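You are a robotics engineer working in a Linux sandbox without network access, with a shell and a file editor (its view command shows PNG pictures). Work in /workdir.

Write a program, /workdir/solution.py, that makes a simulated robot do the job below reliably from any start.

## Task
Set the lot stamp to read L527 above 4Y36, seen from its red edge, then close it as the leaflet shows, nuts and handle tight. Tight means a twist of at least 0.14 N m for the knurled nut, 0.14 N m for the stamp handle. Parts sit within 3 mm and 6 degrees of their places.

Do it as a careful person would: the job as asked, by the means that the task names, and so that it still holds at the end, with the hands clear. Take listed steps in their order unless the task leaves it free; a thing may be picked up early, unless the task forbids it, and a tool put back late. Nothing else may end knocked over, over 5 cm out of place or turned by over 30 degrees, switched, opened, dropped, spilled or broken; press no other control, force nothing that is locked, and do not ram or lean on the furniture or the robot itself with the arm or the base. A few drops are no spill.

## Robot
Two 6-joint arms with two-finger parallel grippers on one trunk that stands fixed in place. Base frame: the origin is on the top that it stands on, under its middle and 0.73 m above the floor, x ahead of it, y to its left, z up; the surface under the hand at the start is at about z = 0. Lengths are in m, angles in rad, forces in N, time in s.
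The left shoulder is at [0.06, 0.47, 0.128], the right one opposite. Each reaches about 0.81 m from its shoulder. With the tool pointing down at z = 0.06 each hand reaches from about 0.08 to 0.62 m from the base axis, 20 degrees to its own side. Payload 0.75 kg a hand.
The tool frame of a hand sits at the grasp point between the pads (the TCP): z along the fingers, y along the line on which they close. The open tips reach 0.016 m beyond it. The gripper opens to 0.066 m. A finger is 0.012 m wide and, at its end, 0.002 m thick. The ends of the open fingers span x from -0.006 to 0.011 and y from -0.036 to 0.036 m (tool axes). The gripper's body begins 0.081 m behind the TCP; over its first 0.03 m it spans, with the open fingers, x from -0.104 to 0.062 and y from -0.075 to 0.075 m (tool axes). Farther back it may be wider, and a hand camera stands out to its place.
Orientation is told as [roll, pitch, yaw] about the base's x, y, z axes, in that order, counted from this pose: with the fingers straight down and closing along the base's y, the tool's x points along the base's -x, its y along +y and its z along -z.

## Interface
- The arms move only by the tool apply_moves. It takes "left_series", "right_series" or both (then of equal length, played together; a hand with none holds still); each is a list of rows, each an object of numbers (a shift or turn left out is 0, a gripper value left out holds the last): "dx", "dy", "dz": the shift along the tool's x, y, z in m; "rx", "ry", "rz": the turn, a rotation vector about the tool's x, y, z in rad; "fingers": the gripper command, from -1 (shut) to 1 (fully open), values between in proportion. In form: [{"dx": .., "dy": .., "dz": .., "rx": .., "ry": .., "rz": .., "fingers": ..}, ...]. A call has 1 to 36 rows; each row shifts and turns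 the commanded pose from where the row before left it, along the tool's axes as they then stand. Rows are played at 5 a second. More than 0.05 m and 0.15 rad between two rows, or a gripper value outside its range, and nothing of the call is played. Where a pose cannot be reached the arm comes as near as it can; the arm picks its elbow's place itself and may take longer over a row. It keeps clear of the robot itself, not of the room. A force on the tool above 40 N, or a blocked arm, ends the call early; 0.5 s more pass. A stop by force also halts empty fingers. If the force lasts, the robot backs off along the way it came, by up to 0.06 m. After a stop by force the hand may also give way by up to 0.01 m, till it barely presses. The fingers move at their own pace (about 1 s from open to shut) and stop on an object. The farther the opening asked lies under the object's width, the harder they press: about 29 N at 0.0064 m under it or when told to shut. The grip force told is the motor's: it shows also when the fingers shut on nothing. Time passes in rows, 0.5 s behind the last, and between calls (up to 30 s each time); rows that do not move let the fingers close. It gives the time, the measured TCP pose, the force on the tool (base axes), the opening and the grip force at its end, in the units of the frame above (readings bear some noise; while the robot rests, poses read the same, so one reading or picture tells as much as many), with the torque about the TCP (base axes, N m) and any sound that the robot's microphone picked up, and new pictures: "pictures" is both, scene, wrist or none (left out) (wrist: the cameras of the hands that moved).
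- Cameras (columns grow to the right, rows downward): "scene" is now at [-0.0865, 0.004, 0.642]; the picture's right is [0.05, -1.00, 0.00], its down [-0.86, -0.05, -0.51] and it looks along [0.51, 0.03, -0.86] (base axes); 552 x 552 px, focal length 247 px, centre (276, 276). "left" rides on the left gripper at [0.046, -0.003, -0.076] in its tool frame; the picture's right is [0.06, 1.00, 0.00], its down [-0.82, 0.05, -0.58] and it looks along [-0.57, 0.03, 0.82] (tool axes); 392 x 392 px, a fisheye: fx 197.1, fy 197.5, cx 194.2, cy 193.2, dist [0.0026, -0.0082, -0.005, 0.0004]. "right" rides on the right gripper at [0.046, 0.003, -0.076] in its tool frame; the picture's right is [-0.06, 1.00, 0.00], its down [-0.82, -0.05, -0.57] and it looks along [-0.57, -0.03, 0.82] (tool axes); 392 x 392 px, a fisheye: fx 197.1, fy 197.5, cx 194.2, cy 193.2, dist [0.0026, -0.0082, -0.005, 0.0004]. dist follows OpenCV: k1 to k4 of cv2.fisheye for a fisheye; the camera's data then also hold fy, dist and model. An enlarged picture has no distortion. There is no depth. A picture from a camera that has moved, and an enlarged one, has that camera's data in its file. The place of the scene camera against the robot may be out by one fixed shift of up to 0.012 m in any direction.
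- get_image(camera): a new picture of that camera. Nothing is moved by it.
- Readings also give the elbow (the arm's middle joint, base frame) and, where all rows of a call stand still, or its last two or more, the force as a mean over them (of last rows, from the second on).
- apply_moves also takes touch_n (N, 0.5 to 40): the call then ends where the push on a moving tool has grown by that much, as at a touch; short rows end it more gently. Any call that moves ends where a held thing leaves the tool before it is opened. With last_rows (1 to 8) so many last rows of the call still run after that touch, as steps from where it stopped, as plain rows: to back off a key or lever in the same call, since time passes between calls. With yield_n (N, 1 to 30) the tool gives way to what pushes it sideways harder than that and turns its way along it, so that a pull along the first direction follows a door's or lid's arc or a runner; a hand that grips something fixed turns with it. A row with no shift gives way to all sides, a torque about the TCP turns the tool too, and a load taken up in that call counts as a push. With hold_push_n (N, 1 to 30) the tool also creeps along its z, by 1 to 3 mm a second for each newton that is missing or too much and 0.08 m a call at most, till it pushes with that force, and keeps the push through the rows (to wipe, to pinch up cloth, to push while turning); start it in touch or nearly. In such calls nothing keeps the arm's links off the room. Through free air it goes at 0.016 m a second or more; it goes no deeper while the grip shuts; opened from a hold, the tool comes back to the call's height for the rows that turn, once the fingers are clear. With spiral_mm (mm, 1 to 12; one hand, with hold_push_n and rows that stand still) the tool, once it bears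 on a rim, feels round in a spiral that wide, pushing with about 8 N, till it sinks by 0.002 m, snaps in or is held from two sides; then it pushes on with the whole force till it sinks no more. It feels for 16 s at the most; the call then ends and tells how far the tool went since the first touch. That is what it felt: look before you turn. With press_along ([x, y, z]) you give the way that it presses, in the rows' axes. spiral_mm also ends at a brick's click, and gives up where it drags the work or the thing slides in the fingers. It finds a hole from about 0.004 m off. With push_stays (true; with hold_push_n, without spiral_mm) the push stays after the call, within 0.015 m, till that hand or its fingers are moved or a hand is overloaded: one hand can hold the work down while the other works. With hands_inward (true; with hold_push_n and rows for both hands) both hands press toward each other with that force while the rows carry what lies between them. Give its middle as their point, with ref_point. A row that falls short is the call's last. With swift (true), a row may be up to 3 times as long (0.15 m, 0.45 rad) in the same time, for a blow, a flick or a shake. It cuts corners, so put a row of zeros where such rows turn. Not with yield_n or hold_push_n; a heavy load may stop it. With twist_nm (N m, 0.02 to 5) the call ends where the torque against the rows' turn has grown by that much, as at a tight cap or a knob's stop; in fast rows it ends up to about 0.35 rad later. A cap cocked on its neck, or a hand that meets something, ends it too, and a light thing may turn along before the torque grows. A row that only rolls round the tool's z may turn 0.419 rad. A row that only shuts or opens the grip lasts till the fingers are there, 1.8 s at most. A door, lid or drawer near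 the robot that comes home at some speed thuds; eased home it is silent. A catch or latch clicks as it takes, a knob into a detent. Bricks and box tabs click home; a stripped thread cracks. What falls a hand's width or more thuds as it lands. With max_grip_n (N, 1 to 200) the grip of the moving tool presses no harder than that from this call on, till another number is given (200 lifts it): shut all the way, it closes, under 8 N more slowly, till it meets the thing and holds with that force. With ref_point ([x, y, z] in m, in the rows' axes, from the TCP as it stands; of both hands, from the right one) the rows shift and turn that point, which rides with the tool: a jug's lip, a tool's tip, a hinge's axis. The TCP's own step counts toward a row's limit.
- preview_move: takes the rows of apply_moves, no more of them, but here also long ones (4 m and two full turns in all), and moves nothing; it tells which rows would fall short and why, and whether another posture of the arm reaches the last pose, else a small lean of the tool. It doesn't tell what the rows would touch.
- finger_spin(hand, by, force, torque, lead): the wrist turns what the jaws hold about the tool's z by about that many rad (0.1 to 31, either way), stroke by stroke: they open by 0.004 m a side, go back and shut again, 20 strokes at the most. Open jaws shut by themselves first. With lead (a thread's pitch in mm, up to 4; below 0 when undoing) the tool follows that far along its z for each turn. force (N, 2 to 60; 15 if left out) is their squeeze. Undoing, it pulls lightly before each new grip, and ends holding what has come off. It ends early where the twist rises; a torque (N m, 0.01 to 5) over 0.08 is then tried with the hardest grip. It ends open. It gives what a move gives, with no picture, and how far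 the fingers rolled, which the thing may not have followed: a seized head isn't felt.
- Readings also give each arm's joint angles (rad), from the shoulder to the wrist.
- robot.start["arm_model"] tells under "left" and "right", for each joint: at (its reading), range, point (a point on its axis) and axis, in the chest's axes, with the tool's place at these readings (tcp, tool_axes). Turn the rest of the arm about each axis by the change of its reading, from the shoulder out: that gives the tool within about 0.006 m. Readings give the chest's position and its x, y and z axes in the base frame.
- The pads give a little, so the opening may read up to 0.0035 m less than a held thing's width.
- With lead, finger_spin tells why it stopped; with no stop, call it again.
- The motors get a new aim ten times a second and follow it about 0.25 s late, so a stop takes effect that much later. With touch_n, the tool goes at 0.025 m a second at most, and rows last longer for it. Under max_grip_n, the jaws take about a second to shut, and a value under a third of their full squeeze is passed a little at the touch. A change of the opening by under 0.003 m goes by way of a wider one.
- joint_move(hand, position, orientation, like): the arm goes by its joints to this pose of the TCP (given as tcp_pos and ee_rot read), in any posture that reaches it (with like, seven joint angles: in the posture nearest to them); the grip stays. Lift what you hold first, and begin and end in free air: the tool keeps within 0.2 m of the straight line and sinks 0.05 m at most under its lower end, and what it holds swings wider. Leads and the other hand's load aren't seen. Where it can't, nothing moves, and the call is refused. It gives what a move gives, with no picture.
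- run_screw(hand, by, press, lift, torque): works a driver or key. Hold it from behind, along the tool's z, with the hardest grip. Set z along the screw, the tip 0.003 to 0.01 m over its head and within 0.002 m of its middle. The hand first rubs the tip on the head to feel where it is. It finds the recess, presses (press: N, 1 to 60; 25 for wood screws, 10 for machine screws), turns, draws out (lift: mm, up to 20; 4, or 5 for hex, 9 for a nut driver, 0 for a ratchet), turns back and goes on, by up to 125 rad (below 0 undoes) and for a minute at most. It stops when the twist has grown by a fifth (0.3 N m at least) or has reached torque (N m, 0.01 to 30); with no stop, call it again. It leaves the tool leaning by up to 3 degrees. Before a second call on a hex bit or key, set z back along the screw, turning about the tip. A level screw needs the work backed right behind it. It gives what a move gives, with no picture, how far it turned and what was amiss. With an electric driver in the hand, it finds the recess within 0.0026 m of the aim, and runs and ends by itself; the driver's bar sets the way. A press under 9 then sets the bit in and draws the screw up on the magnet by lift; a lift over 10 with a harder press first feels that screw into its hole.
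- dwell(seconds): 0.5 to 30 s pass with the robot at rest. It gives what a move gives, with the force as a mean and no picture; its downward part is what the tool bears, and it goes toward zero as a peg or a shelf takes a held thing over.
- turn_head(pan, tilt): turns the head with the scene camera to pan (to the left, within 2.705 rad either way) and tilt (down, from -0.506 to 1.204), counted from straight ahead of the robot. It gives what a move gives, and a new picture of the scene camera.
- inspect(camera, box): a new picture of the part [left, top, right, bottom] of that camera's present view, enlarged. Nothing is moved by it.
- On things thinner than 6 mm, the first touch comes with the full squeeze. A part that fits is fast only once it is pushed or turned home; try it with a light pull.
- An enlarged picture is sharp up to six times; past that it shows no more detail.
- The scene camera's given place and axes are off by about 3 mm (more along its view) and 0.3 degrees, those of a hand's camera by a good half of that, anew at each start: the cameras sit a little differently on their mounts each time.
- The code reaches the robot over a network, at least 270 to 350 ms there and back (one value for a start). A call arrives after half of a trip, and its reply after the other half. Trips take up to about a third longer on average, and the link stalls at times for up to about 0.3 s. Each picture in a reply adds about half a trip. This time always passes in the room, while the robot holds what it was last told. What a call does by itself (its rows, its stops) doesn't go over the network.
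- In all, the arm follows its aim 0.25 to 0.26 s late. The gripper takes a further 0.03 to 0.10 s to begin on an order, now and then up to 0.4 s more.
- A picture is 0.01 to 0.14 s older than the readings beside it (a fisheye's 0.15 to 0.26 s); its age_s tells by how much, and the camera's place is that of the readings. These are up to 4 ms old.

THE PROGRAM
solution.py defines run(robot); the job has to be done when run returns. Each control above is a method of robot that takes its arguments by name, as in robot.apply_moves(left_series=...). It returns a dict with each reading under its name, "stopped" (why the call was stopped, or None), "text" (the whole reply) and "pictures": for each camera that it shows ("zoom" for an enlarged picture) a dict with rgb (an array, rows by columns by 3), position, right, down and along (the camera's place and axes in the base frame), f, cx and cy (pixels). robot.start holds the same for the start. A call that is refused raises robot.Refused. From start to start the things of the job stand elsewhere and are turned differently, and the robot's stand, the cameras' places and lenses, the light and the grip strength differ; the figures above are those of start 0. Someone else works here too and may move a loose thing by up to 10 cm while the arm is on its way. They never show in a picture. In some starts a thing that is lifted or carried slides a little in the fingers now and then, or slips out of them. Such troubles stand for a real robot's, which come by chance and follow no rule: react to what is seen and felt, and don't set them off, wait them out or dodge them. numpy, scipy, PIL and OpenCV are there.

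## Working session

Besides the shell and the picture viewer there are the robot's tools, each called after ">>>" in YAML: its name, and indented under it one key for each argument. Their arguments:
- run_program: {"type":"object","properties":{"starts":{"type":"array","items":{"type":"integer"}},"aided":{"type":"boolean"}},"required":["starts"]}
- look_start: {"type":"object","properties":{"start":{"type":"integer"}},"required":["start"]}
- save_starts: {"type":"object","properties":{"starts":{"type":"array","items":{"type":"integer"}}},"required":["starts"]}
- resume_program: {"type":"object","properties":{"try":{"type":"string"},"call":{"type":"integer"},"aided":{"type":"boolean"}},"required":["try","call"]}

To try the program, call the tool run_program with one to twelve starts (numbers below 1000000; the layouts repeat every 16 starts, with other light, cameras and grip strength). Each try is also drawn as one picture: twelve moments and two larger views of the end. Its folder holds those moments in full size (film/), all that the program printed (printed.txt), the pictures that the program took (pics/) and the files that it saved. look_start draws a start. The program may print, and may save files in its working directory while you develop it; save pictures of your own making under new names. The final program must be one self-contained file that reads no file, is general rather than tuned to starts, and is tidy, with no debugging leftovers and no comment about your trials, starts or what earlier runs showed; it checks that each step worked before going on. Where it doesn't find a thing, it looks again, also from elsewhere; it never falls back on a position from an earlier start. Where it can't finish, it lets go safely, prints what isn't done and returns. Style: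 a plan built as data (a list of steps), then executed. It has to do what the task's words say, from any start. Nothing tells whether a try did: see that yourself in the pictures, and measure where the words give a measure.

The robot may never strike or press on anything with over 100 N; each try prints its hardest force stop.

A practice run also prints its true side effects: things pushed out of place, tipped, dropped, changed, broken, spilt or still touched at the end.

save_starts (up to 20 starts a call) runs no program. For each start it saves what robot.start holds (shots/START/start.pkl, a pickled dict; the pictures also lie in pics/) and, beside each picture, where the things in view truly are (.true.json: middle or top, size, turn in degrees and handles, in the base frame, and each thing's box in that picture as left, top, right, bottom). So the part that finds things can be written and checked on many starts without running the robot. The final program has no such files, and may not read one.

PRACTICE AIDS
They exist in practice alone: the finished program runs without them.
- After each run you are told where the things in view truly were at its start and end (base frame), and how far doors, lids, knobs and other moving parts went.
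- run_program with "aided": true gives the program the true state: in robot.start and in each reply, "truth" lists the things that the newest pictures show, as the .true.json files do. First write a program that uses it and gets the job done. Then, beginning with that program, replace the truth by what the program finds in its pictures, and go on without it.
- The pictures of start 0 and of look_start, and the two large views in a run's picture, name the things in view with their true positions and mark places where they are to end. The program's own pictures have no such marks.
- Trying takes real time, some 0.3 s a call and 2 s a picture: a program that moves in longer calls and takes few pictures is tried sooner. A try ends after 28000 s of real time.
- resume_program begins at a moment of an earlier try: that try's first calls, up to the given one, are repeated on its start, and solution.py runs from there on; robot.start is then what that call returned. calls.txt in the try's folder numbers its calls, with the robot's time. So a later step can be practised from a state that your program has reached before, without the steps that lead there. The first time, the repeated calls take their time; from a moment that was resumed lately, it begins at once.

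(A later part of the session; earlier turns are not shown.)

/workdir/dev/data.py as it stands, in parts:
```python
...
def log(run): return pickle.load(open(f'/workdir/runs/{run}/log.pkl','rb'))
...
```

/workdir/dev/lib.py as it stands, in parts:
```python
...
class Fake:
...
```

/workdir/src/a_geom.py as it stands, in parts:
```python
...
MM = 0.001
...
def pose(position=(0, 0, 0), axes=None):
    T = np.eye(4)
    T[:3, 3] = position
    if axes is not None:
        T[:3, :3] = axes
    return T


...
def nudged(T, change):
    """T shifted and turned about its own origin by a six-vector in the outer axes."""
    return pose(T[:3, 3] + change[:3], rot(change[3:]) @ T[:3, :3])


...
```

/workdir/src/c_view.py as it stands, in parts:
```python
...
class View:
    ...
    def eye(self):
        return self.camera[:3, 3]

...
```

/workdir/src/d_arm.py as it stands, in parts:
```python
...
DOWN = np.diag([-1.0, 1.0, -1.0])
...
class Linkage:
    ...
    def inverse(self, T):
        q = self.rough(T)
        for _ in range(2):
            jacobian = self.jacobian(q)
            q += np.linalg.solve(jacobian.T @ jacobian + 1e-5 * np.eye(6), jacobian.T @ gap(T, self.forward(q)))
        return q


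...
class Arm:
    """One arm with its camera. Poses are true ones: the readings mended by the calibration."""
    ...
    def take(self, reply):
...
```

View /workdir/runs/016_start59/film.png

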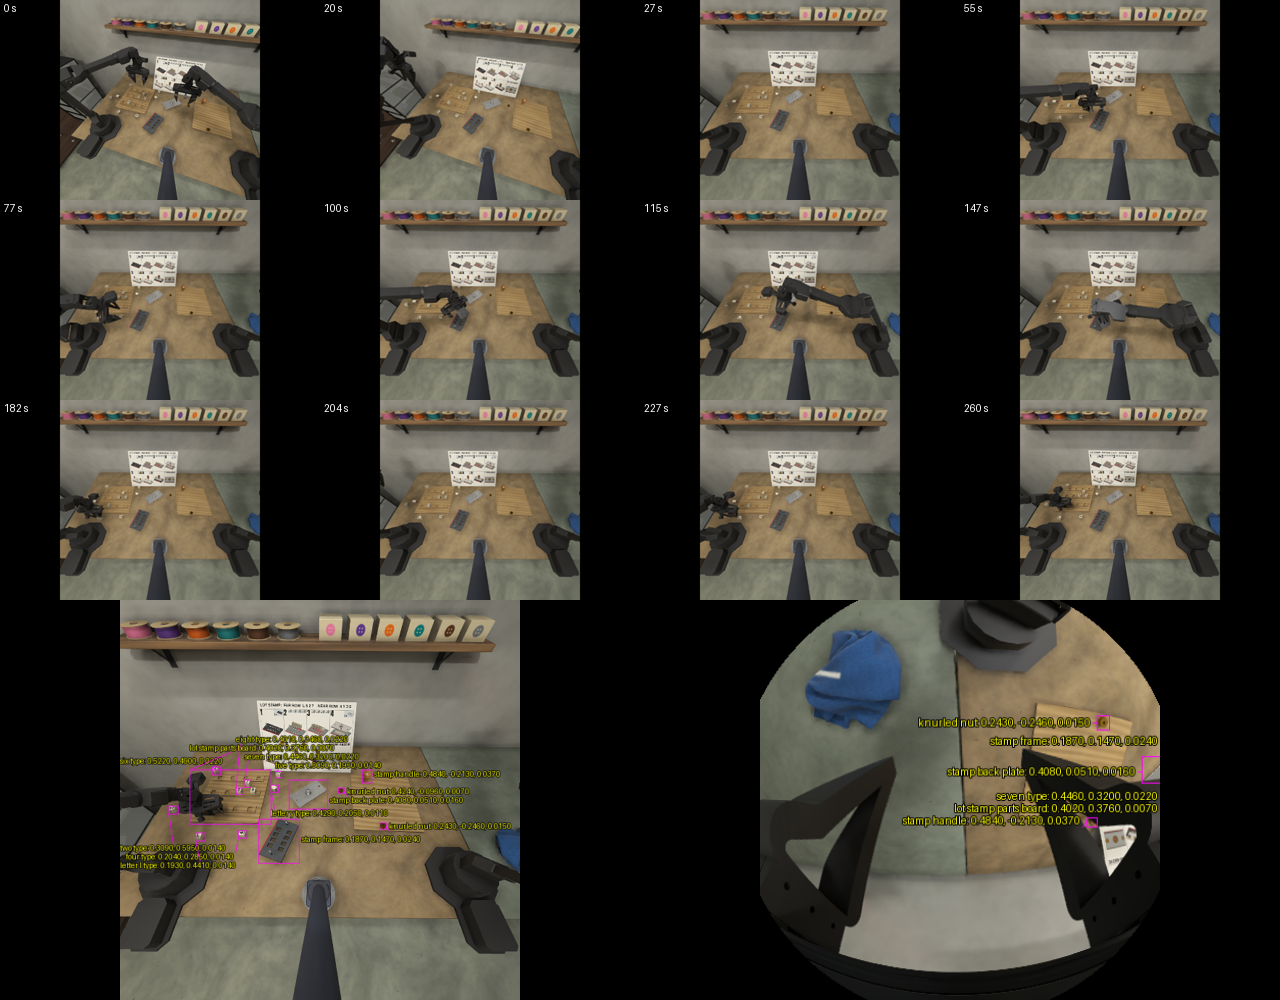

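```bash
cd /workdir/dev; cat > cmd.py <<'E'
from lib import *
import sys
L=log(sys.argv[1]);h=sys.argv[2];A=Arm(Fake(L),h)
for n,k,r in L:
    if n=='joint_move' and k['hand']==h:A.command=pose(k['position'],Rotation.from_euler('xyz',k['orientation']).as_matrix()@DOWN)
    if n=='apply_moves' and h+'_series' in k or n=='joint_move' and k['hand']==h:
        for row in k.get(h+'_series',[]):
            A.command=A.command@nudged(np.eye(4),np.array([row.get(a,0) for a in ("dx", "dy", "dz", "rx", "ry", "rz")]))
        q0=A.q;A.take(r)
        if int(sys.argv[3])<=r['n']<=int(sys.argv[4]):print(r['n'],'%.1f'%r['time'],len(k.get(h+'_series',[])),(A.reading[:3,3]/MM).round(),'moved',((A.q-q0)*1e3).round(1),'lead',((A.links.inverse(A.command)-A.q)*1e3).round(1),' '.join(l for l in r['text'].split('\n') if not l.startswith(('time','left_','right_','chest','head','truth','left joints','right joints')))[-150:])
E
mv cmd.py leads.py; python3 leads.py 016_start59 left 69 136 | cut -c1-300; cd ../runs; grep -h " take " 016_start{48,50,51,53,56}/out.txt | cut -c1-200 | head -20
```

```text
69 175.5 4 [196. 442.  52.] moved [  5.4   0.9   3.5  -6.   -0.6 -10.4] lead [ 5.7  5.1  2.8 -0.3 -2.9  3.2] 
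70 176.7 5 [197. 442.  48.] moved [ -1.4  14.1   9.6   0.2 -25.9   2.7] lead [  1.   61.7  39.5   3.7 -98.6  12.3] left hand out of reach, approached as far as the arm can: row 2 (row 2: the arm would meet the robot's body; short by 0.003 m and 0.0 rad)
71 177.8 2 [196. 442.  48.] moved [-0.4 -0.1  1.2 -0.  -1.2 -0.4] lead [  -0.8  109.9   69.8    7.6 -174.4   14.9] left hand out of reach, approached as far as the arm can: row 1 (row 1: the arm would meet the robot's body; short by 0.014 m and 0.0 rad)
72 178.9 2 [196. 442.  48.] moved [-0.5  1.   0.2  0.8  0.6 -0.9] lead [  -4.3  154.8   98.7   10.4 -247.2   20.5] left hand out of reach, approached as far as the arm can: row 1 (row 1: the arm would meet the robot's body; short by 0.013 m and 0.017 rad)
73 180.0 2 [196. 442.  47.] moved [ 1.1 -0.7  1.2  0.  -0.5  1.2] lead [  -9.   200.4  126.3   11.2 -317.7   24.8] left hand out of reach, approached as far as the arm can: row 1 (row 1: the arm would meet the robot's body; short by 0.012 m and 0.017 rad)
74 181.8 5 [196. 442.  47.] moved [ 2.   1.   0.7 -1.9 -0.   2. ] lead [ -11.   199.5  125.7   13.  -317.7   22.7] 
75 183.1 2 [196. 441.  49.] moved [ 6.7  0.9 -9.3  1.3 14.3 -1.1] lead [ -11.9  170.5  119.7    7.6 -300.8   22.9] 
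76 184.5 2 [196. 441.  50.] moved [ 4.5 -0.5 -0.9 -2.9  0.2  7.1] lead [ -16.4  171.   120.6   10.5 -301.    15.8] 
77 187.0 8 [210. 437.  84.] moved [   6.7  -23.8 -119.7    2.2  140.8   -8.8] lead [ -11.9   91.3  133.2    6.6 -245.4   30.6] 
78 191.7 19 [275. 566. 284.] moved [-643.4  207.3 -827.6    1.2  629.9 -636.6] lead [ -51.9  -42.8  206.3    4.9 -167.1   -8.9] 
98 215.7 17 [192. 448. 105.] moved [ 593.2 -353.8  830.2   -3.9 -511.5  401. ] lead [ -23.5   52.2  164.7    7.5 -230.6   17.9] 
100 218.3 6 [186. 447.  82.] moved [ -0.2  -4.9  82.3  10.8 -90.9 148.7] lead [ -16.8  161.5  180.2   18.3 -324.5   79.6] left hand out of reach, approached as far as the arm can: row 4 (row 4: the arm would meet the robot's body; short by 0.01 m and 0.07 rad)
102 220.1 6 [185. 448.  81.] moved [-0.6  2.8  4.   0.5 -0.8 -0.8] lead [   8.2  312.   204.6    8.3 -464.9  155.2] left hand out of reach, approached as far as the arm can: row 2 (row 2: the arm would meet the robot's body; short by 0.006 m and 0.017 rad)
104 221.8 6 [184. 448.  80.] moved [-0.6 -0.5  1.3  0.3  0.2 -0.7] lead [  35.6  454.7  228.4    3.2 -601.2  236.7] left hand out of reach, approached as far as the arm can: row 2 (row 2: the arm would meet the robot's body; short by 0.006 m and 0.017 rad)
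105 222.9 2 [184. 448.  80.] moved [-2.1  0.6 -0.6  0.6  2.  -2.3] lead [  64.5  596.2  252.9   -4.7 -739.5  319.6] left hand out of reach, approached as far as the arm can: row 1 (row 1: the arm would meet the robot's body; short by 0.021 m and 0.052 rad)
106 223.9 2 [184. 448.  80.] moved [-0.5 -0.7  1.   0.  -0.3 -0.5] lead [  93.6  736.3  276.3  -12.6 -877.2  402.7] left hand out of reach, approached as far as the arm can: row 1 (row 1: the arm would meet the robot's body; short by 0.021 m and 0.052 rad)
107 225.2 9 [183. 448.  80.] moved [ 4.6 -0.   0.7 -1.3  2.7 -1.9] lead [  118.6   947.2   346.1   -18.8 -1135.5   487.5] left hand out of reach, approached as far as the arm can: row 2 (row 2: the arm would meet the robot's body; short by 0.005 m and 0.0 rad)
108 226.2 2 [183. 448.  80.] moved [-1.4  1.5 -0.3  0.5  0.7 -1.6] lead [  143.9  1147.8   410.4  3116.5  -975.2 -2569.7] left hand out of reach, approached as far as the arm can: row 1 (row 1: the arm would meet the robot's body; short by 0.031 m and 0.052 rad)
109 227.3 2 [183. 448.  80.] moved [ 0.1 -0.5  0.2 -0.   0.3  0.1] lead [  169.3  1349.2   474.8  3109.6  -732.  -2484.2] left hand out of reach, approached as far as the arm can: row 1 (row 1: the arm would meet the robot's body; short by 0.027 m and 0.052 rad)
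110 228.3 2 [183. 448.  80.] moved [ 0.3 -0.8  0.7 -0.   0.1  0.3] lead [  193.4  1551.2   538.6  3103.2  -488.3 -2400.3] left hand out of reach, approached as far as the arm can: row 1 (row 1: the arm would meet the robot's body; short by 0.026 m and 0.07 rad)
111 230.2 5 [182. 448.  80.] moved [-3.4  2.  -0.2  1.1  2.1 -5.8] lead [  196.8  1549.2   538.8  3102.1  -490.4 -2394.5] 
112 231.4 2 [185. 443.  77.] moved [ 27.9  16.3   0.8   3.5 -24.1  16.5] lead [  156.3  1483.4   523.6  3101.8  -513.5 -2435.4] 
113 232.9 2 [186. 443.  77.] moved [-5.1  0.7 -0.3  5.4 -1.6 -7.3] lead [  161.4  1482.8   523.9  3096.4  -511.9 -2428.1] 
114 235.3 8 [206. 418.  64.] moved [ 127.3  136.5  -19.2    8.4 -139.6  112.7] lead [   45.   1281.1   438.3  3091.2  -512.8 -2539.7] 
115 239.5 36 [294. 404.  27.] moved [-152.6  475.3 -227.   150.9 -186.  -238. ] lead [-1785.5  1162.1  -387.1  -228.5  -575.5 -1052.1]  row 17 (left hand): the force on the tool passed its limit at 42 N (the readings are from after the stop); the commanded pose is now the measured one
116 241.3 5 [293. 404.  27.] moved [-0.5 -2.8  3.7  0.1 -0.7 -0.7] lead [-1785.   1165.   -390.7  -228.6  -574.8 -1051.4] stops so far: 1, the hardest at 42 N
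117 242.6 8 [293. 403.  27.] moved [ 15.  -36.6  39.1 -10.2 -62.6  43.1] lead [-2544.4  1866.9 -1055.5 -2263.3  -462.    702.7] n row 3 (left hand): the force on the tool passed its limit at 47 N (the readings are from after the stop); the commanded pose is now the measured one
118 244.5 5 [292. 405.  27.] moved [-3.7 -1.1  1.  -2.6  1.  -2.8] lead [-2540.7  1868.1 -1056.5 -2260.6  -462.9   705.5] stops so far: 2, the hardest at 47 N
119 245.8 8 [292. 404.  27.] moved [  9.3 -25.5  27.1  -6.3 -43.4  36.1] lead [-3197.9  2574.7 -2499.2  -863.3  -513.2  -929.1] n row 3 (left hand): the force on the tool passed its limit at 47 N (the readings are from after the stop); the commanded pose is now the measured one
120 247.7 5 [293. 405.  27.] moved [-1.   1.3 -0.1 -3.  -2.5 -1.1] lead [-3196.9  2573.3 -2499.1  -860.3  -510.8  -928. ] stops so far: 3, the hardest at 47 N
121 249.0 8 [293. 405.  27.] moved [  5.3 -21.9  24.9  -7.2 -40.9  30.1] lead [  2730.6    834.5    822.3  19979.6    744.5 -21598.4] n row 3 (left hand): the force on the tool passed its limit at 48 N (the readings are from after the stop); the commanded pose is now the measured one
122 250.8 5 [293. 406.  28.] moved [-3.9 -1.4 -0.7  3.6  2.1 -7.4] lead [  2734.4    835.9    823.   19976.     742.4 -21591. ] stops so far: 4, the hardest at 48 N
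123 252.1 8 [293. 406.  28.] moved [  8.4 -28.1  31.4 -10.  -51.5  46.9] lead [ 2391.2  1891.9 -1322.   2877.7   194.2  2103.7] n row 3 (left hand): the force on the tool passed its limit at 49 N (the readings are from after the stop); the commanded pose is now the measured one
124 253.9 5 [293. 406.  28.] moved [-0.3  0.1 -0.1  0.6  0.2 -2.8] lead [ 2391.6  1891.8 -1321.9  2877.    194.   2106.5] stops so far: 5, the hardest at 49 N
125 255.3 7 [293. 406.  28.] moved [  7.8 -24.3  30.4  -2.5 -52.6  42.8] lead [ 2158.3  1917.2 -1239.3 -2737.3   423.1  1499.5] n row 3 (left hand): the force on the tool passed its limit at 50 N (the readings are from after the stop); the commanded pose is now the measured one
126 257.1 5 [293. 406.  28.] moved [-2.   0.4 -0.1 -3.1  0.5  1.6] lead [ 2160.3  1916.8 -1239.1 -2734.2   422.7  1497.9] stops so far: 6, the hardest at 50 N
127 258.4 7 [293. 407.  29.] moved [  3.6 -31.1  36.   -6.4 -56.6  35.3] lead [ 1934.6  1932.6  -797.8 -1108.6   363.1  -257.8] n row 3 (left hand): the force on the tool passed its limit at 50 N (the readings are from after the stop); the commanded pose is now the measured one
128 260.0 29 [293. 407.  29.] moved [  5.6 -22.8  30.4  -2.3 -51.9  37.9] lead [  1862.4  17771.8 -33452.   95617.9   3766.  -96998.7] n row 3 (left hand): the force on the tool passed its limit at 50 N (the readings are from after the stop); the commanded pose is now the measured one
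Could not set the 5: no hand can take the type 5.
```

```bash
cd /workdir/runs; for s in 48 50 51 53 56; do echo "#### $s"; grep -B5 "^Could" 016_start$s/out.txt | grep -v "not to be seen\|look_over" | cut -c1-160 | uniq | head -34; done
```

```text
#### 48
    [267 t505] recognise TYPE m0.00 n170 [4.36 -19.55 -0.00 | 0.00 0.00 10.00]
    [267 t505] recognise TYPE m0.00 n102 [4.10 0.62 -0.00 | 0.00 0.00 0.00]
    [267 t505] recognise TYPE m0.00 n164 [8.03 -16.96 0.00 | 0.00 0.00 -20.00]
    [267 t505] recognise TYPE m0.00 n138 [39.43 -1.30 -0.00 | 0.00 0.00 180.00]
    [267 t505] recognise TYPE m0.00 n171 [2.53 0.26 0.00 | 0.00 0.00 0.00]
Could not set the 3: the type 3 is not where it was.
--
    [506 t870] examine_stamp FRAME m0.54 n343 [0.34 -0.12 0.99 | -0.08 0.07 -0.13]
   [511 t878] aim [-0.09 -0.23 0.00 | -0.38 0.50 0.02] z4.2
    [516 t885] examine_held PLATE m0.77 n238 [-0.11 -0.12 0.19 | -0.06 -0.26 0.06]
   [516 t885] push_home back plate True [0.61 0.58 0.95 | 0.15 -0.46 -0.05] o25.2 F[ 1.7  1.2 14.2] M-0.02
    [520 t891] examine_stamp FRAME m0.30 n221 [5.91 -1.84 0.03 | -0.00 0.00 0.16]
Could not put on the back plate: the frame is not where it was.
#### 50
    [63 t162] pick TYPE m0.84 n97 [0.30 0.30 0.53 | -0.08 -0.15 -0.63]
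    [65 t164] pick TYPE m0.73 n99 [-0.30 0.06 0.07 | -0.12 0.15 -0.00]
   [71 t174] pick o20.7 F[-0.7  0.2 -4.7] M0.02[-0.70 -0.09 -0.64 | 0.23 -0.16 -0.03]
    [73 t181] examine_held TYPE m0.41 n42 [-4.51 -0.34 -6.47 | -16.98 1.57 -0.37]
    [74 t181] examine_stamp FRAME m0.62 n399 [0.51 -0.31 0.82 | 0.07 0.01 0.16]
Could not set the L: the place of the type L is out of reach.
--
    [207 t394] examine_held TYPE m0.47 n75 [-1.36 -13.65 -1.30 | -20.08 -0.61 0.58]
   [207 t394] push_home type True [-1.56 -13.68 -0.03 | -19.96 -0.26 0.64] o20.7 F[-10.5  14.4   4.2] M0.08
   [210 t399] first_leg type 5 [397. -20.  16.] y-92 t20 right c2.2 side 8 lean 5,15 FIT
    [213 t414] pick TYPE m0.48 n72 [-0.85 10.98 3.65 | 0.12 0.04 -1.19]
    [215 t417] pick TYPE m0.43 n70 [0.46 0.01 -0.04 | 0.09 -0.03 0.31]
Could not set the 5: the fingers did not get round the type 5.
--
    [555 t959] pick TYPE m0.86 n97 [-0.06 0.42 -0.32 | -0.15 -0.19 -0.20]
    [557 t961] pick TYPE m0.74 n99 [-0.18 0.08 0.34 | -0.18 0.19 -0.06]
   [562 t970] pick o20.7 F[-0.6  0.4 -6.9] M-0.03[-0.63 -0.03 -0.65 | 0.08 -0.02 -0.03]
    [564 t976] examine_held TYPE m0.47 n37 [0.75 0.30 -4.38 | -17.13 -0.67 0.30]
    [565 t976] examine_stamp FRAME m0.65 n272 [1.86 -3.44 0.65 | 0.11 0.02 -0.05]
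Could not set the 3: the place of the type 3 is out of reach.
--
    [597 t1047] pick TYPE m0.73 n107 [-2.51 3.93 2.09 | -0.15 -0.32 0.08]
    [599 t1049] pick TYPE m0.67 n99 [-0.01 0.22 0.15 | 0.26 -0.05 -0.06]
   [607 t1062] pick o20.7 F[ 0.6  1.1 -6.1] M0.00[-0.56 0.04 1.40 | -0.11 -0.18 0.23]
    [609 t1068] examine_held TYPE m0.45 n66 [-2.01 6.25 -3.65 | 19.34 -0.46 1.60]
    [610 t1068] examine_stamp FRAME m0.70 n358 [-2.00 0.28 2.04 | -0.01 0.05 0.29]
Could not set the 3: the place of the type 3 is out of reach.
--
   [890 t1526] push_home back plate False [-0.53 2.07 20.22 | -0.46 0.36 -0.07] o25.3 F[-10.9 -17.1   3.3] M0.07
   [901 t1539] aim [-0.41 0.33 0.00 | 0.32 -0.27 0.02] z-2.0
    [906 t1546] examine_held PLATE m0.73 n238 [-0.01 -0.03 -0.04 | -0.15 0.18 -0.02]
   [906 t1546] push_home back plate True [0.95 0.02 1.11 | 0.16 -0.32 0.08] o25.3 F[ 2.4  4.9 10.3] M-0.05
    [910 t1552] examine_stamp FRAME m0.15 n115 [7.35 -5.96 -0.09 | 0.00 0.01 3.76]
Could not put on the back plate: the frame is not where it was.
#### 51
    [457 t826] examine_stamp FRAME m0.53 n356 [0.18 -0.19 -2.16 | 0.03 -0.05 -0.12]
   [464 t837] aim [0.29 -0.02 0.00 | 0.27 0.15 0.07] z3.1
    [468 t842] examine_held PLATE m0.80 n240 [-0.14 0.11 0.05 | -0.06 -0.03 -0.04]
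   [468 t842] push_home back plate True [0.45 0.88 -0.33 | -0.21 -0.04 -0.02] o25.3 F[ 0.8 -0.7  6.2] M0.00
    [472 t849] examine_stamp FRAME m0.16 n68 [5.60 7.20 -0.00 | -0.00 0.01 -0.65]
Could not put on the back plate: the frame is not where it was.
#### 53
   [143 t321] push_home type False [5.40 -2.95 4.02 | -9.09 -15.44 -0.34] o20.8 F[-0.7 -2.2 11.5] M-0.01
   [149 t329] aim [-0.09 0.25 0.00 | 0.40 0.23 0.26] z2.8
   [150 t331] push_home type False [-0.25 -0.08 13.66 | 0.14 0.20 0.26] o20.8 F[ 1.8 -0.4  7.9] M0.02
    [153 t334] examine_held TYPE m0.72 n50 [6.50 -3.51 1.58 | -7.85 -14.61 -0.26]
    [154 t334] examine_stamp FRAME m0.74 n338 [-0.28 -0.06 -0.50 | -0.05 -0.02 0.02]
Could not set the 2: the place of the type 2 is out of reach.
--
    [182 t392] recognise TYPE m0.42 n168 [-0.92 -1.41 5.15 | -0.77 0.30 30.34]
   [182 t392] scout right type [253.  -4.  14.] y-60 t91 true two type [258.  -3.   9.] y-149 t90
   [182 t392] first_leg type [253.  -4.  14.] y-60 t91 left c11.3 side 8 lean 31,60 [0.27 0.  ]
    [185 t409] pick TYPE m0.61 n103 [1.34 1.45 -3.60 | 0.28 -0.39 -0.16]
    [187 t412] pick TYPE m0.66 n101 [1.82 -3.00 -0.05 | -1.06 0.07 -0.14]
Could not set the 2: the fingers did not close squarely on the type.
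--
    [221 t479] recognise TYPE m0.66 n138 [32.80 7.06 -1.02 | -2.30 -1.02 -149.19]
    [221 t479] recognise TYPE m0.40 n180 [-0.88 -2.49 -0.28 | -0.34 -0.91 31.11]
   [221 t479] scout right type [254.  -5.  14.] y-59 t91 true two type [258.  -4.   9.] y-149 t90
   [221 t479] first_leg type [254.  -5.  14.] y-59 t91 left c10.7 side 8 lean 46,45 [0.27 0.  ]
    [225 t503] pick TYPE m0.35 n96 [-7.48 -8.31 -1.25 | -0.22 -0.09 -0.90]
Could not set the 2: the type is not where it was.
--
    [252 t567] recognise TYPE m0.39 n180 [-2.73 -1.65 1.90 | -1.14 0.00 31.17]
   [252 t567] scout right type [254.  -5.  14.] y-59 t91 true two type [258.  -4.   9.] y-149 t90
   [252 t567] first_leg type [254.  -5.  14.] y-59 t91 left c11.8 side 8 lean 31,60 [0.27 0.  ]
    [256 t587] pick TYPE m0.65 n103 [2.96 -1.78 -3.68 | -0.41 -0.76 -0.73]
    [258 t589] pick TYPE m0.68 n100 [0.25 0.19 -0.25 | -0.62 0.17 -0.27]
Could not set the 2: the fingers did not close squarely on the type.
--
    [288 t647] recognise TYPE m0.64 n139 [26.90 7.78 3.04 | 2.36 0.48 -149.30]
    [288 t647] recognise TYPE m0.37 n171 [-7.17 -2.35 4.18 | -0.74 0.41 30.78]
   [288 t647] scout right type [254.  -6.  14.] y-59 t91 true two type [259.  -4.   9.] y-149 t90
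   [288 t647] first_leg type [254.  -6.  14.] y-59 t91 left c12.5 side 4 lean 46,45 [0.27 0.  ]
    [292 t667] pick TYPE m0.35 n96 [-6.68 -7.89 -1.79 | -0.42 0.33 -1.28]
Could not set the 2: the type is not where it was.
#### 56
    [98 t239] examine_held TYPE m0.77 n78 [-0.57 0.24 -1.29 | 0.15 0.08 -0.50]
    [99 t239] examine_stamp FRAME m0.75 n410 [-0.28 0.40 -0.59 | -0.08 -0.03 0.03]
   [109 t251] aim [-0.24 0.34 0.00 | 0.13 -0.22 -0.30] z4.3
    [113 t256] examine_held TYPE m0.93 n63 [6.61 -11.99 -5.27 | -18.82 -10.05 0.11]
   [113 t256] push_home type True [6.67 -12.52 -5.57 | -18.89 -10.30 0.19] o21.0 F[ 1.  -5.7 12.3] M0.03
Could not set the 5: no hand can take the type 5.
```

```bash
cd /workdir; ls; wc -l src/* dev/*.py; cat mk.sh; cat src/a_geom.py src/b_shapes.py
```

```text
__pycache__
dev
mk.sh
mont.py
pics
runs
shots
solution.py
src
start0
tab.py
    83 src/a_geom.py
   146 src/b_shapes.py
   173 src/c_view.py
   291 src/d_arm.py
   150 src/e_bench.py
   100 src/e_signs.py
   186 src/f_survey.py
   394 src/g_hand.py
   100 src/h_route.py
   225 src/i_job.py
    46 dev/data.py
    24 dev/e1.py
    27 dev/e2.py
    52 dev/e3.py
    15 dev/e4.py
    57 dev/e5.py
    84 dev/e6.py
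     7 dev/e7.py
    14 dev/ed.py
    16 dev/fits.py
    68 dev/kin.py
    10 dev/leads.py
    29 dev/lib.py
    27 dev/logw.py
    18 dev/m.py
     4 dev/mkstate.py
    28 dev/s1.py
    29 dev/shapeopt.py
     2 dev/state.py
    27 dev/sv.py
    23 dev/t1.py
    23 dev/t10.py
    10 dev/t11.py
    12 dev/t12.py
    24 dev/t13.py
    20 dev/t14.py
    32 dev/t15.py
     9 dev/t16.py
    22 dev/t17.py
    11 dev/t18.py
     9 dev/t19.py
    23 dev/t2.py
    25 dev/t20.py
    12 dev/t21.py
    14 dev/t22.py
     8 dev/t23.py
     9 dev/t24.py
    23 dev/t25.py
    10 dev/t26.py
    13 dev/t27.py
    13 dev/t3.py
    14 dev/t4.py
    38 dev/t5.py
    24 dev/t6.py
    17 dev/t7.py
    16 dev/t8.py
     8 dev/t9.py
     7 dev/tr.py
    70 dev/tracew.py
    39 dev/x_base.py
    29 dev/xc.py
  3039 total
#!/bin/sh
cd /workdir; cat src/*.py "$@" > solution.py; python3 -m py_compile solution.py; date
import collections
import functools
import itertools

import cv2
import numpy as np
from scipy import ndimage
from scipy.optimize import least_squares
from scipy.spatial import cKDTree
from scipy.spatial.transform import Rotation

MM = 0.001
DEG = np.pi / 180
X, Y, Z = np.eye(3)


# ---------------------------------------------------------------- poses

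def pose(position=(0, 0, 0), axes=None):
    T = np.eye(4)
    T[:3, 3] = position
    if axes is not None:
        T[:3, :3] = axes
    return T


def rot(vector):
    return cv2.Rodrigues(np.asarray(vector, float))[0]


def rotvec(axes):
    return Rotation.from_matrix(axes[:3, :3]).as_rotvec()


def inv(T):
    return pose(-T[:3, :3].T @ T[:3, 3], T[:3, :3].T)


def carry(T, points):
    return np.asarray(points) @ T[:3, :3].T + T[:3, 3]


def norm(vector):
    return np.linalg.norm(vector, axis=-1)


def unit(vector):
    return vector / np.maximum(norm(vector), 1e-12)[..., None]


def wrap(angle):
    return (angle + np.pi) % (2 * np.pi) - np.pi


def nudged(T, change):
    """T shifted and turned about its own origin by a six-vector in the outer axes."""
    return pose(T[:3, 3] + change[:3], rot(change[3:]) @ T[:3, :3])


def gap(T, start):
    """The six-vector that nudges start into T."""
    return np.r_[T[:3, 3] - start[:3, 3], rotvec(T[:3, :3] @ start[:3, :3].T)]


def raised(T, height):
    return pose(height * Z) @ T


def yaw_of(T):
    return np.arctan2(T[1, 0], T[0, 0])


def flat(position, yaw):
    return pose(position, rot(yaw * Z))


def angle_between(a, b):
    return np.arctan2(norm(np.cross(a, b)), a @ b)


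def swing(a, b):
    """The shortest turn that takes direction a to direction b."""
    return rot(unit(np.cross(a, b)) * angle_between(a, b))


# ---------------------------------------------------------------- shapes of the parts

class Shape:
    """A rigid body of boxes, box-shaped cuts and turned profiles, given in millimetres."""

    RAY = np.r_[0.3, 0.7, 1.2, 2, 3, 4, np.arange(5.5, 30, 2), np.arange(31, 75, 4)] * MM

    def __init__(self, boxes=(), cuts=(), turned=(), bores=(), spacing=2.0):
        self.spacing = spacing * MM
        self.boxes = [np.array(b, float) * MM for b in boxes]
        self.cuts = [np.array(b, float) * MM for b in cuts]
        self.turned = [(np.array(at, float) * MM, np.array(rz, float) * MM) for at, rz in turned]
        edges = [edge for box in self.boxes + self.cuts for edge in self.box_edges(box)]
        edges += [self.ring(at, r, z) for at, profile in self.turned for r, z in profile]
        edges += [self.ring(np.array(at) * MM, r * MM, z * MM) for at, r, z in bores]
        self.points, self.tangents = (np.concatenate(part) for part in zip(*edges))
        self.low, self.high = self.points.min(0), self.points.max(0)
        self.middle = (self.low + self.high) / 2
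        self.corners = np.array(list(itertools.product(*zip(self.low, self.high))))

    def line(self, a, b):
        count = max(1, round(norm(b - a) / self.spacing))
        share = (np.arange(count)[:, None] + 0.5) / count
        return a + share * (b - a), np.tile(unit(b - a), (count, 1))

    def ring(self, at, radius, z):
        count = max(12, round(2 * np.pi * radius / self.spacing))
        angle = np.arange(count)[:, None] * 2 * np.pi / count
        return (np.r_[at, z] + radius * (np.cos(angle) * X + np.sin(angle) * Y),
                np.cos(angle) * Y - np.sin(angle) * X)

    def box_edges(self, box):
        corners = np.array(list(itertools.product(*box.T)))
        return [self.line(a, b) for a, b in itertools.combinations(corners, 2)
                if np.count_nonzero(a != b) == 1]

    def solid(self, points, margin=-0.02 * MM):
        x, y, z = np.moveaxis(points, -1, 0)

        def within(box, extra):
            (x0, y0, z0), (x1, y1, z1) = box[0] - extra, box[1] + extra
            return (x > x0) & (x < x1) & (y > y0) & (y < y1) & (z > z0) & (z < z1)

        inside = np.zeros(x.shape, bool)
        for box in self.boxes:
            inside |= within(box, margin)
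        for cut in self.cuts:
            inside &= ~within(cut, np.array([-margin, -margin, 1]))
        for at, profile in self.turned:
            radius = np.interp(z, profile[:, 1], profile[:, 0])
            inside |= ((np.hypot(x - at[0], y - at[1]) < radius + margin)
                       & (z > profile[0, 1] - margin) & (z < profile[-1, 1] + margin))
        return inside

    def hides(self, points, eye, margin=-0.02 * MM):
        rays = points[:, None] + self.RAY[:, None] * unit(eye - points)[:, None]
        near = np.all((rays > self.low - 3 * MM) & (rays < self.high + 3 * MM), axis=-1)
        near[near] = self.solid(rays[near], margin)
        return near.any(1)

    def outline(self, eye):
        """Points and tangents of the edges and rims that show from eye."""
        edges = [(self.points, self.tangents)]
        for at, profile in self.turned:
            toward = eye[:2] - at
            for (r0, z0), (r1, z1) in zip(profile, profile[1:]):
                cosine = (r0 + (r1 - r0) / (z1 - z0) * (eye[2] - z0)) / max(norm(toward), 1e-9)
                for side in (-1, 1) if abs(cosine) < 1 else ():
                    angle = np.arctan2(toward[1], toward[0]) + side * np.arccos(cosine)
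                    out = np.cos(angle) * X + np.sin(angle) * Y
                    edges.append(self.line(np.r_[at, z0] + r0 * out, np.r_[at, z1] + r1 * out))
        points, tangents = (np.concatenate(part) for part in zip(*edges))
        shown = ~self.hides(points, eye)
        return points[shown], tangents[shown]

    def distance(self, points):
        """How far points lie outside the body, with cuts and waists taken as filled."""
        excesses = [np.abs(points - box.mean(0)) - np.ptp(box, axis=0) / 2 for box in self.boxes]
        for at, profile in self.turned:
            bottom, top = profile[[0, -1], 1]
            excesses.append(np.c_[norm(points[:, :2] - at) - profile[:, 0].max(),
                                  np.abs(points[:, 2] - (top + bottom) / 2) - (top - bottom) / 2])
        return np.min([norm(np.maximum(e, 0)) + np.minimum(e.max(1), 0) for e in excesses], axis=0)


class Lines(Shape):
    """Edges that always show, given as chains of corners."""

    def __init__(self, chains, spacing):
        self.spacing = spacing * MM
        edges = [self.line(a, b) for chain in chains for a, b in zip(chain, chain[1:])]
        self.points, self.tangents = (np.concatenate(part) for part in zip(*edges))
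        self.middle = self.points.mean(0)

    def outline(self, eye):
        return self.points, self.tangents


class Fingers(Lines):
    """The two fingers at one opening, in the tool's axes: their silhouette and their cross-sections."""

    RIM = np.array([(15.1, 16.2, -15), (9.3, 1.7, 16), (9.3, 0, 16), (-0.8, 0, 16), (-11.4, 2.9, -15)]) * MM
    SECTIONS = np.array([(-81, -25, 25, 6, 33), (-56, -25, 34, 5, 33), (-42, -21, 22, 5, 29),
                         (16, -0.8, 9.3, 0, 1.7)]) * MM

    def __init__(self, opening):
        self.opening = opening
        super().__init__(self.pair(self.RIM), spacing=2)

    def pair(self, points):
        return [(points + self.opening / 2 * Y) * [1, side, 1] for side in (-1, 1)]

    def skin(self, heights):
        """Points round each finger at the given heights in millimetres."""
        points = []
        for z in np.array(heights) * MM:
            x0, x1, y0, y1 = (np.interp(z, self.SECTIONS[:, 0], side) for side in self.SECTIONS.T[1:])
            points += [(x, y, z) for x in np.linspace(x0, x1, 2 + int((x1 - x0) / 0.009)) for y in (y0, y1)]
        return self.pair(np.array(points))


POCKETS = [(x, y) for y in (22, -22) for x in (-34.5, -11.5, 11.5, 34.5)]
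STUDS = [(-62, 0), (62, 0)]
STUD = Shape(turned=[((0, 0), [(3, 0), (3, 12), (2.1, 13)])], spacing=0.8)
FRAME = Shape(boxes=[[(-76, -43, 4), (76, 43, 13)], [(-76, -45.9, 4), (76, -43, 13)]],
              cuts=[[(x - 7.65, y - 9.65, 4), (x + 7.65, y + 9.65, 13)] for x, y in POCKETS],
              turned=[(at, [(3, 13), (3, 46), (2.1, 47)]) for at in STUDS], spacing=3)
TYPE = Shape(boxes=[[(-9, -11, 13), (9, 11, 28)], [(-7, -9, 3), (7, 9, 13)]], spacing=1.6)
PLATE = Shape(boxes=[[(-76, -40, 1), (76, 40, 6)]], bores=[(at, 3.7, 6) for at in STUDS], spacing=3,
              turned=[((0, 0), [(13, 6), (13, 20)]), ((0, 0), [(4, 20), (4, 31), (3, 32)])])
NUT = Shape(turned=[((0, 0), [(10, 0), (11, 3), (11, 13)])], bores=[((0, 0), 3.3, z) for z in (0, 13)], spacing=1.6)
HANDLE = Shape(turned=[((0, 0), [(14, 0), (14, 15), (10.5, 25), (19, 34), (19, 49), (11, 58)])], spacing=2.5)
BOARD = Shape(boxes=[[(-145, -135, 0), (145, 135, 8)]], spacing=8)
RAILS = Shape(boxes=[[(x - 16.5, -115, 8), (x + 16.5, 115, 14)] for x in (-85, 0, 85)], spacing=8)
LEAFLET = Shape(boxes=[[(0, -210, 0), (110, 210, 297)]], spacing=50)
LEAFLET_LEAN = pose(axes=rot(27 * DEG * Y))
LEAFLET_FOOT = Lines([carry(LEAFLET_LEAN, [(0, -0.21, 0.08), (0, -0.21, 0), (0, 0.21, 0), (0, 0.21, 0.08)])], spacing=8)
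WALL = Shape(boxes=[[(0, -900, 0), (100, 900, 900)], [(-150, -900, 420), (0, 900, 900)]], spacing=500)
MAST = Shape(boxes=[[(-75, -30, 0), (30, 30, 600)]], turned=[((0, 0), [(56, 0), (56, 50)])], spacing=20)
ARM_BASE = Shape(turned=[((0, 0), [(110, 0), (110, 8)]), ((0, 0), [(68, 8), (68, 165)])], spacing=20)
ARM_FOOT = np.array([(103.5, 20, 6), (103.5, -39, 6), (103.5, -39, 0), (43.5, -99, 0), (-41.5, -99, 0),
                     (-75, -65.5, 0)]) * MM
PALM = Shape(boxes=[[(-22, -72, -108), (25, 72, -81)], [(-22, -24, -108), (62, 24, -78)], [(0, -72, -108), (1, 72, -81)],
                    [(-112, -24, -150), (-22, 24, -94)], [(-28, -38, -225), (35, 38, -108)]], spacing=14)
```

```bash
cd /workdir; cat src/c_view.py
```

```text
# ---------------------------------------------------------------- fitting shapes to pictures

def camera_pose(picture):
    axes = np.stack([picture["right"], picture["down"], picture["along"]], axis=1)
    u, _, vt = np.linalg.svd(axes)
    return pose(picture["position"], u @ vt)


def sample(image, pixels):
    """Bilinear values of an image at an array of (column, row) pairs."""
    pixels = np.asarray(pixels, np.float32)
    table = pixels.reshape(-1, pixels.shape[-2], 2)
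    values = np.concatenate([cv2.remap(image, table[i:i + 30000], None, cv2.INTER_LINEAR,
                                       borderMode=cv2.BORDER_REPLICATE)
                             for i in range(0, len(table), 30000)])
    return values.reshape(pixels.shape[:-1] + image.shape[2:])


class View:
    """An undistorted picture with its camera's pose, and the pixels that can be trusted."""

    def __init__(self, picture, camera, blur=0.8):
        self.camera = camera
        self.rgb = picture["rgb"].astype(np.float32)
        self.f = picture["f"]
        self.centre = np.array([picture["cx"], picture["cy"]]) - 0.5
        self.blur = blur
        self.smooth = cv2.GaussianBlur(self.rgb, (0, 0), blur)
        self.clear = np.zeros(self.rgb.shape[:2], np.uint8)
        self.clear[3:-3, 3:-3] = 1

    @property
    def eye(self):
        return self.camera[:3, 3]

    def project(self, points):
        local = carry(inv(self.camera), points)
        return self.centre + self.f * local[..., :2] / np.maximum(local[..., 2:], 1e-3)

    def ground(self, pixel, z):
        """The point at height z that shows at a pixel."""
        ray = self.camera[:3, :3] @ np.r_[(pixel - self.centre) / self.f, 1]
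        return self.eye + ray * (z - self.eye[2]) / min(ray[2], -1e-3)

    def scale(self, point):
        """Pixels to the metre at a point."""
        return self.f / max(carry(inv(self.camera), point)[2], 0.01)

    def shows(self, pixels):
        height, width = self.clear.shape
        index = np.clip(np.rint(pixels), 0, [width - 1, height - 1]).astype(int)
        return self.clear[index[..., 1], index[..., 0]] > 0

    def blank(self, points, margin):
        """Distrust the pixels within the hull of some points."""
        hull = cv2.convexHull(np.rint(self.project(points)).clip(-3e4, 3e4).astype(np.int32))
        cv2.fillConvexPoly(self.clear, hull, 0)
        cv2.polylines(self.clear, [hull], True, 0, int(2 * margin + 1))

    def colours(self, points):
        return sample(self.smooth, self.project(points))

    def outline(self, shape, T, others=()):
        """A shape's visible edge points in its own axes, with their pixels and edge normals."""
        points, tangents = shape.outline(carry(inv(T), self.eye))
        shown = self.shows(self.project(carry(T, points)))
        for other, where in others:
            back = inv(where)
            shown[shown] = ~other.hides(carry(back @ T, points[shown]), carry(back, self.eye), 0.8 * MM)
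        points, tangents = points[shown], tangents[shown]
        pixels = self.project(carry(T, points))
        along = unit(self.project(carry(T, points + 0.1 * MM * tangents)) - pixels)
        return points, pixels, along[:, ::-1] * [-1, 1]

    def edges_across(self, pixels, normals, reach):
        """Offsets and strengths of the picture's edges along each normal."""
        steps = np.arange(-np.ceil(reach) - 2, np.ceil(reach) + 3)
        line = pixels[:, None] + steps[:, None] * normals[:, None]
        aside = 1.5 * self.blur * normals[:, None, ::-1] * [-1, 1]
        profile = sum(sample(self.smooth, line + k * aside) for k in (-1, 0, 1)) / 3
        slope = norm(profile[:, 2:] - profile[:, :-2])
        before, here, after = slope[:, :-2], slope[:, 1:-1], slope[:, 2:]
        peak = (here > before) & (here >= after) & self.shows(line[:, 2:-2])
        offsets = steps[2:-2] + peak * 0.5 * (after - before) / np.maximum(2 * here - before - after, 1e-6)
        contrast = here * self.blur / (profile[:, 2:-2].mean(-1) + 30)
        return offsets, peak * np.clip((contrast - FAINT_EDGE) / CLEAR_EDGE, 0, 1)


FAINT_EDGE, CLEAR_EDGE = 0.03, 0.10


class Fit:
    """A shape's pose as fitted, what the picture alone tells of it, and how well it matched."""

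    def __init__(self, T, information=None, match=0.0, count=0):
        self.pose, self.information, self.match, self.count = T, information, match, count


def uncrowded(pixels, normals, distance):
    """False for edge points with a second, parallel edge too near to be told apart."""
    pairs = cKDTree(pixels).query_pairs(3 * distance, output_type="ndarray")
    a, b = pairs.T
    across = np.abs(np.sum((pixels[b] - pixels[a]) * normals[a], axis=1))
    parallel = np.abs(np.sum(normals[a] * normals[b], axis=1)) > 0.995
    alone = np.ones(len(pixels), bool)
    alone[pairs[parallel & (across > 0.25 * distance) & (across < distance)].ravel()] = False
    return alone


def refine(view, shape, start, spread, others=(), reach=4.0, prior=None):
    """Pull a shape onto the picture's edges; spread says how far it may be from the prior pose."""
    T, prior = start, start if prior is None else prior
    stiffness = np.diag(np.asarray(spread, float) ** -2.0) if np.ndim(spread) == 1 else np.linalg.inv(spread)
    fine = 0.7 * view.blur
    for width in np.geomspace(max(reach / 2, fine), fine, 4).tolist() + [fine]:
        points, pixels, normals = view.outline(shape, T, others)
        if len(points) < 12:
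            return Fit(T)
        offsets, strength = view.edges_across(pixels, normals, 2.5 * width)
        trust = np.where(uncrowded(pixels, normals, 3.5 * view.blur), 1, 0.15)
        rows = np.arange(len(points))
        for _ in range(4):
            world = carry(T, points)
            now = view.project(world)
            misses = offsets - np.sum((now - pixels) * normals, axis=1)[:, None]
            weights = strength / (1 + (misses / (1.5 * width)) ** 2) ** 2
            best = weights.argmax(1)
            miss, weight = misses[rows, best], weights[rows, best]
            pull = np.stack([np.sum((view.project(world + 1e-5 * axis) - now) * normals, axis=1)
                             for axis in (X, Y, Z)], axis=1) / 1e-5
            jacobian = np.hstack([pull, np.cross(world - T[:3, 3], pull)])
            weighted = jacobian.T * (trust * weight / (2 * width) ** 2)
            information = weighted @ jacobian
            T = nudged(T, np.linalg.solve(information + stiffness, weighted @ miss - stiffness @ gap(T, prior)))
    return Fit(T, information, np.average(weight, weights=trust), len(points))


def sweep(view, shape, poses, reach, others=(), keep=1):
    """The best matches of a shape's outline, each pose being slid up to reach across the picture."""
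    middle = carry(poses[0], shape.middle)
    scale = view.scale(middle)
    shrink = min(1.0, 1 / (scale * 0.45 * shape.spacing))
    slide = int(np.ceil(reach * scale * shrink))
    outlines = [view.outline(shape, T, others)[1:] for T in poses]
    if min(len(pixels) for pixels, _ in outlines) < 12:
        return []
    everything = np.concatenate([pixels for pixels, _ in outlines])
    corner = everything.min(0) - (slide + 2) / shrink
    width, height = (np.ptp(everything, axis=0) * shrink + 2 * slide + 6).astype(int)
    grid = corner + np.stack(np.meshgrid(np.arange(width), np.arange(height)), axis=-1) / shrink
    patch = sum(sample(view.smooth, grid + np.array(o) / shrink) for o in itertools.product((-0.3, 0.3), repeat=2))
    patch = np.log(patch / 4 + 30)
    slopes = np.stack([cv2.Sobel(patch, -1, 1, 0), cv2.Sobel(patch, -1, 0, 1)], axis=-1) / 4
    power = np.sqrt(np.sum(slopes ** 2, axis=(-1, -2))) + 1e-6
    shown = view.shows(grid)
    maps = []
    for angle in np.arange(12) * np.pi / 12:
        agree = (norm(slopes @ np.float32([np.cos(angle), np.sin(angle)])) / power) ** 8
        support = np.where(shown, agree * power ** 2 / (power ** 2 + 0.15 ** 2), np.float32(0.2))
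        maps.append(cv2.GaussianBlur(support, (0, 0), 0.6))
    windows = np.lib.stride_tricks.sliding_window_view(np.stack(maps), (2 * slide + 1,) * 2, axis=(1, 2))
    found = []
    for T, (pixels, normals) in zip(poses, outlines):
        column, row = (np.rint((pixels - corner) * shrink).astype(int) - slide).T
        way = np.rint(np.arctan2(normals[:, 1], normals[:, 0]) * 12 / np.pi).astype(int) % 12
        score = windows[way, row, column].mean(0)
        middle = carry(T, shape.middle)
        for v, u in np.argwhere((score == ndimage.maximum_filter(score, 7)) & (score > 0.85 * score.max())):
            there = view.ground(view.project(middle) + (np.array([u, v]) - slide) / shrink, middle[2])
            found.append((score[v, u], pose(there - middle) @ T))
    return sorted(found, key=lambda entry: -entry[0])[:keep]
```

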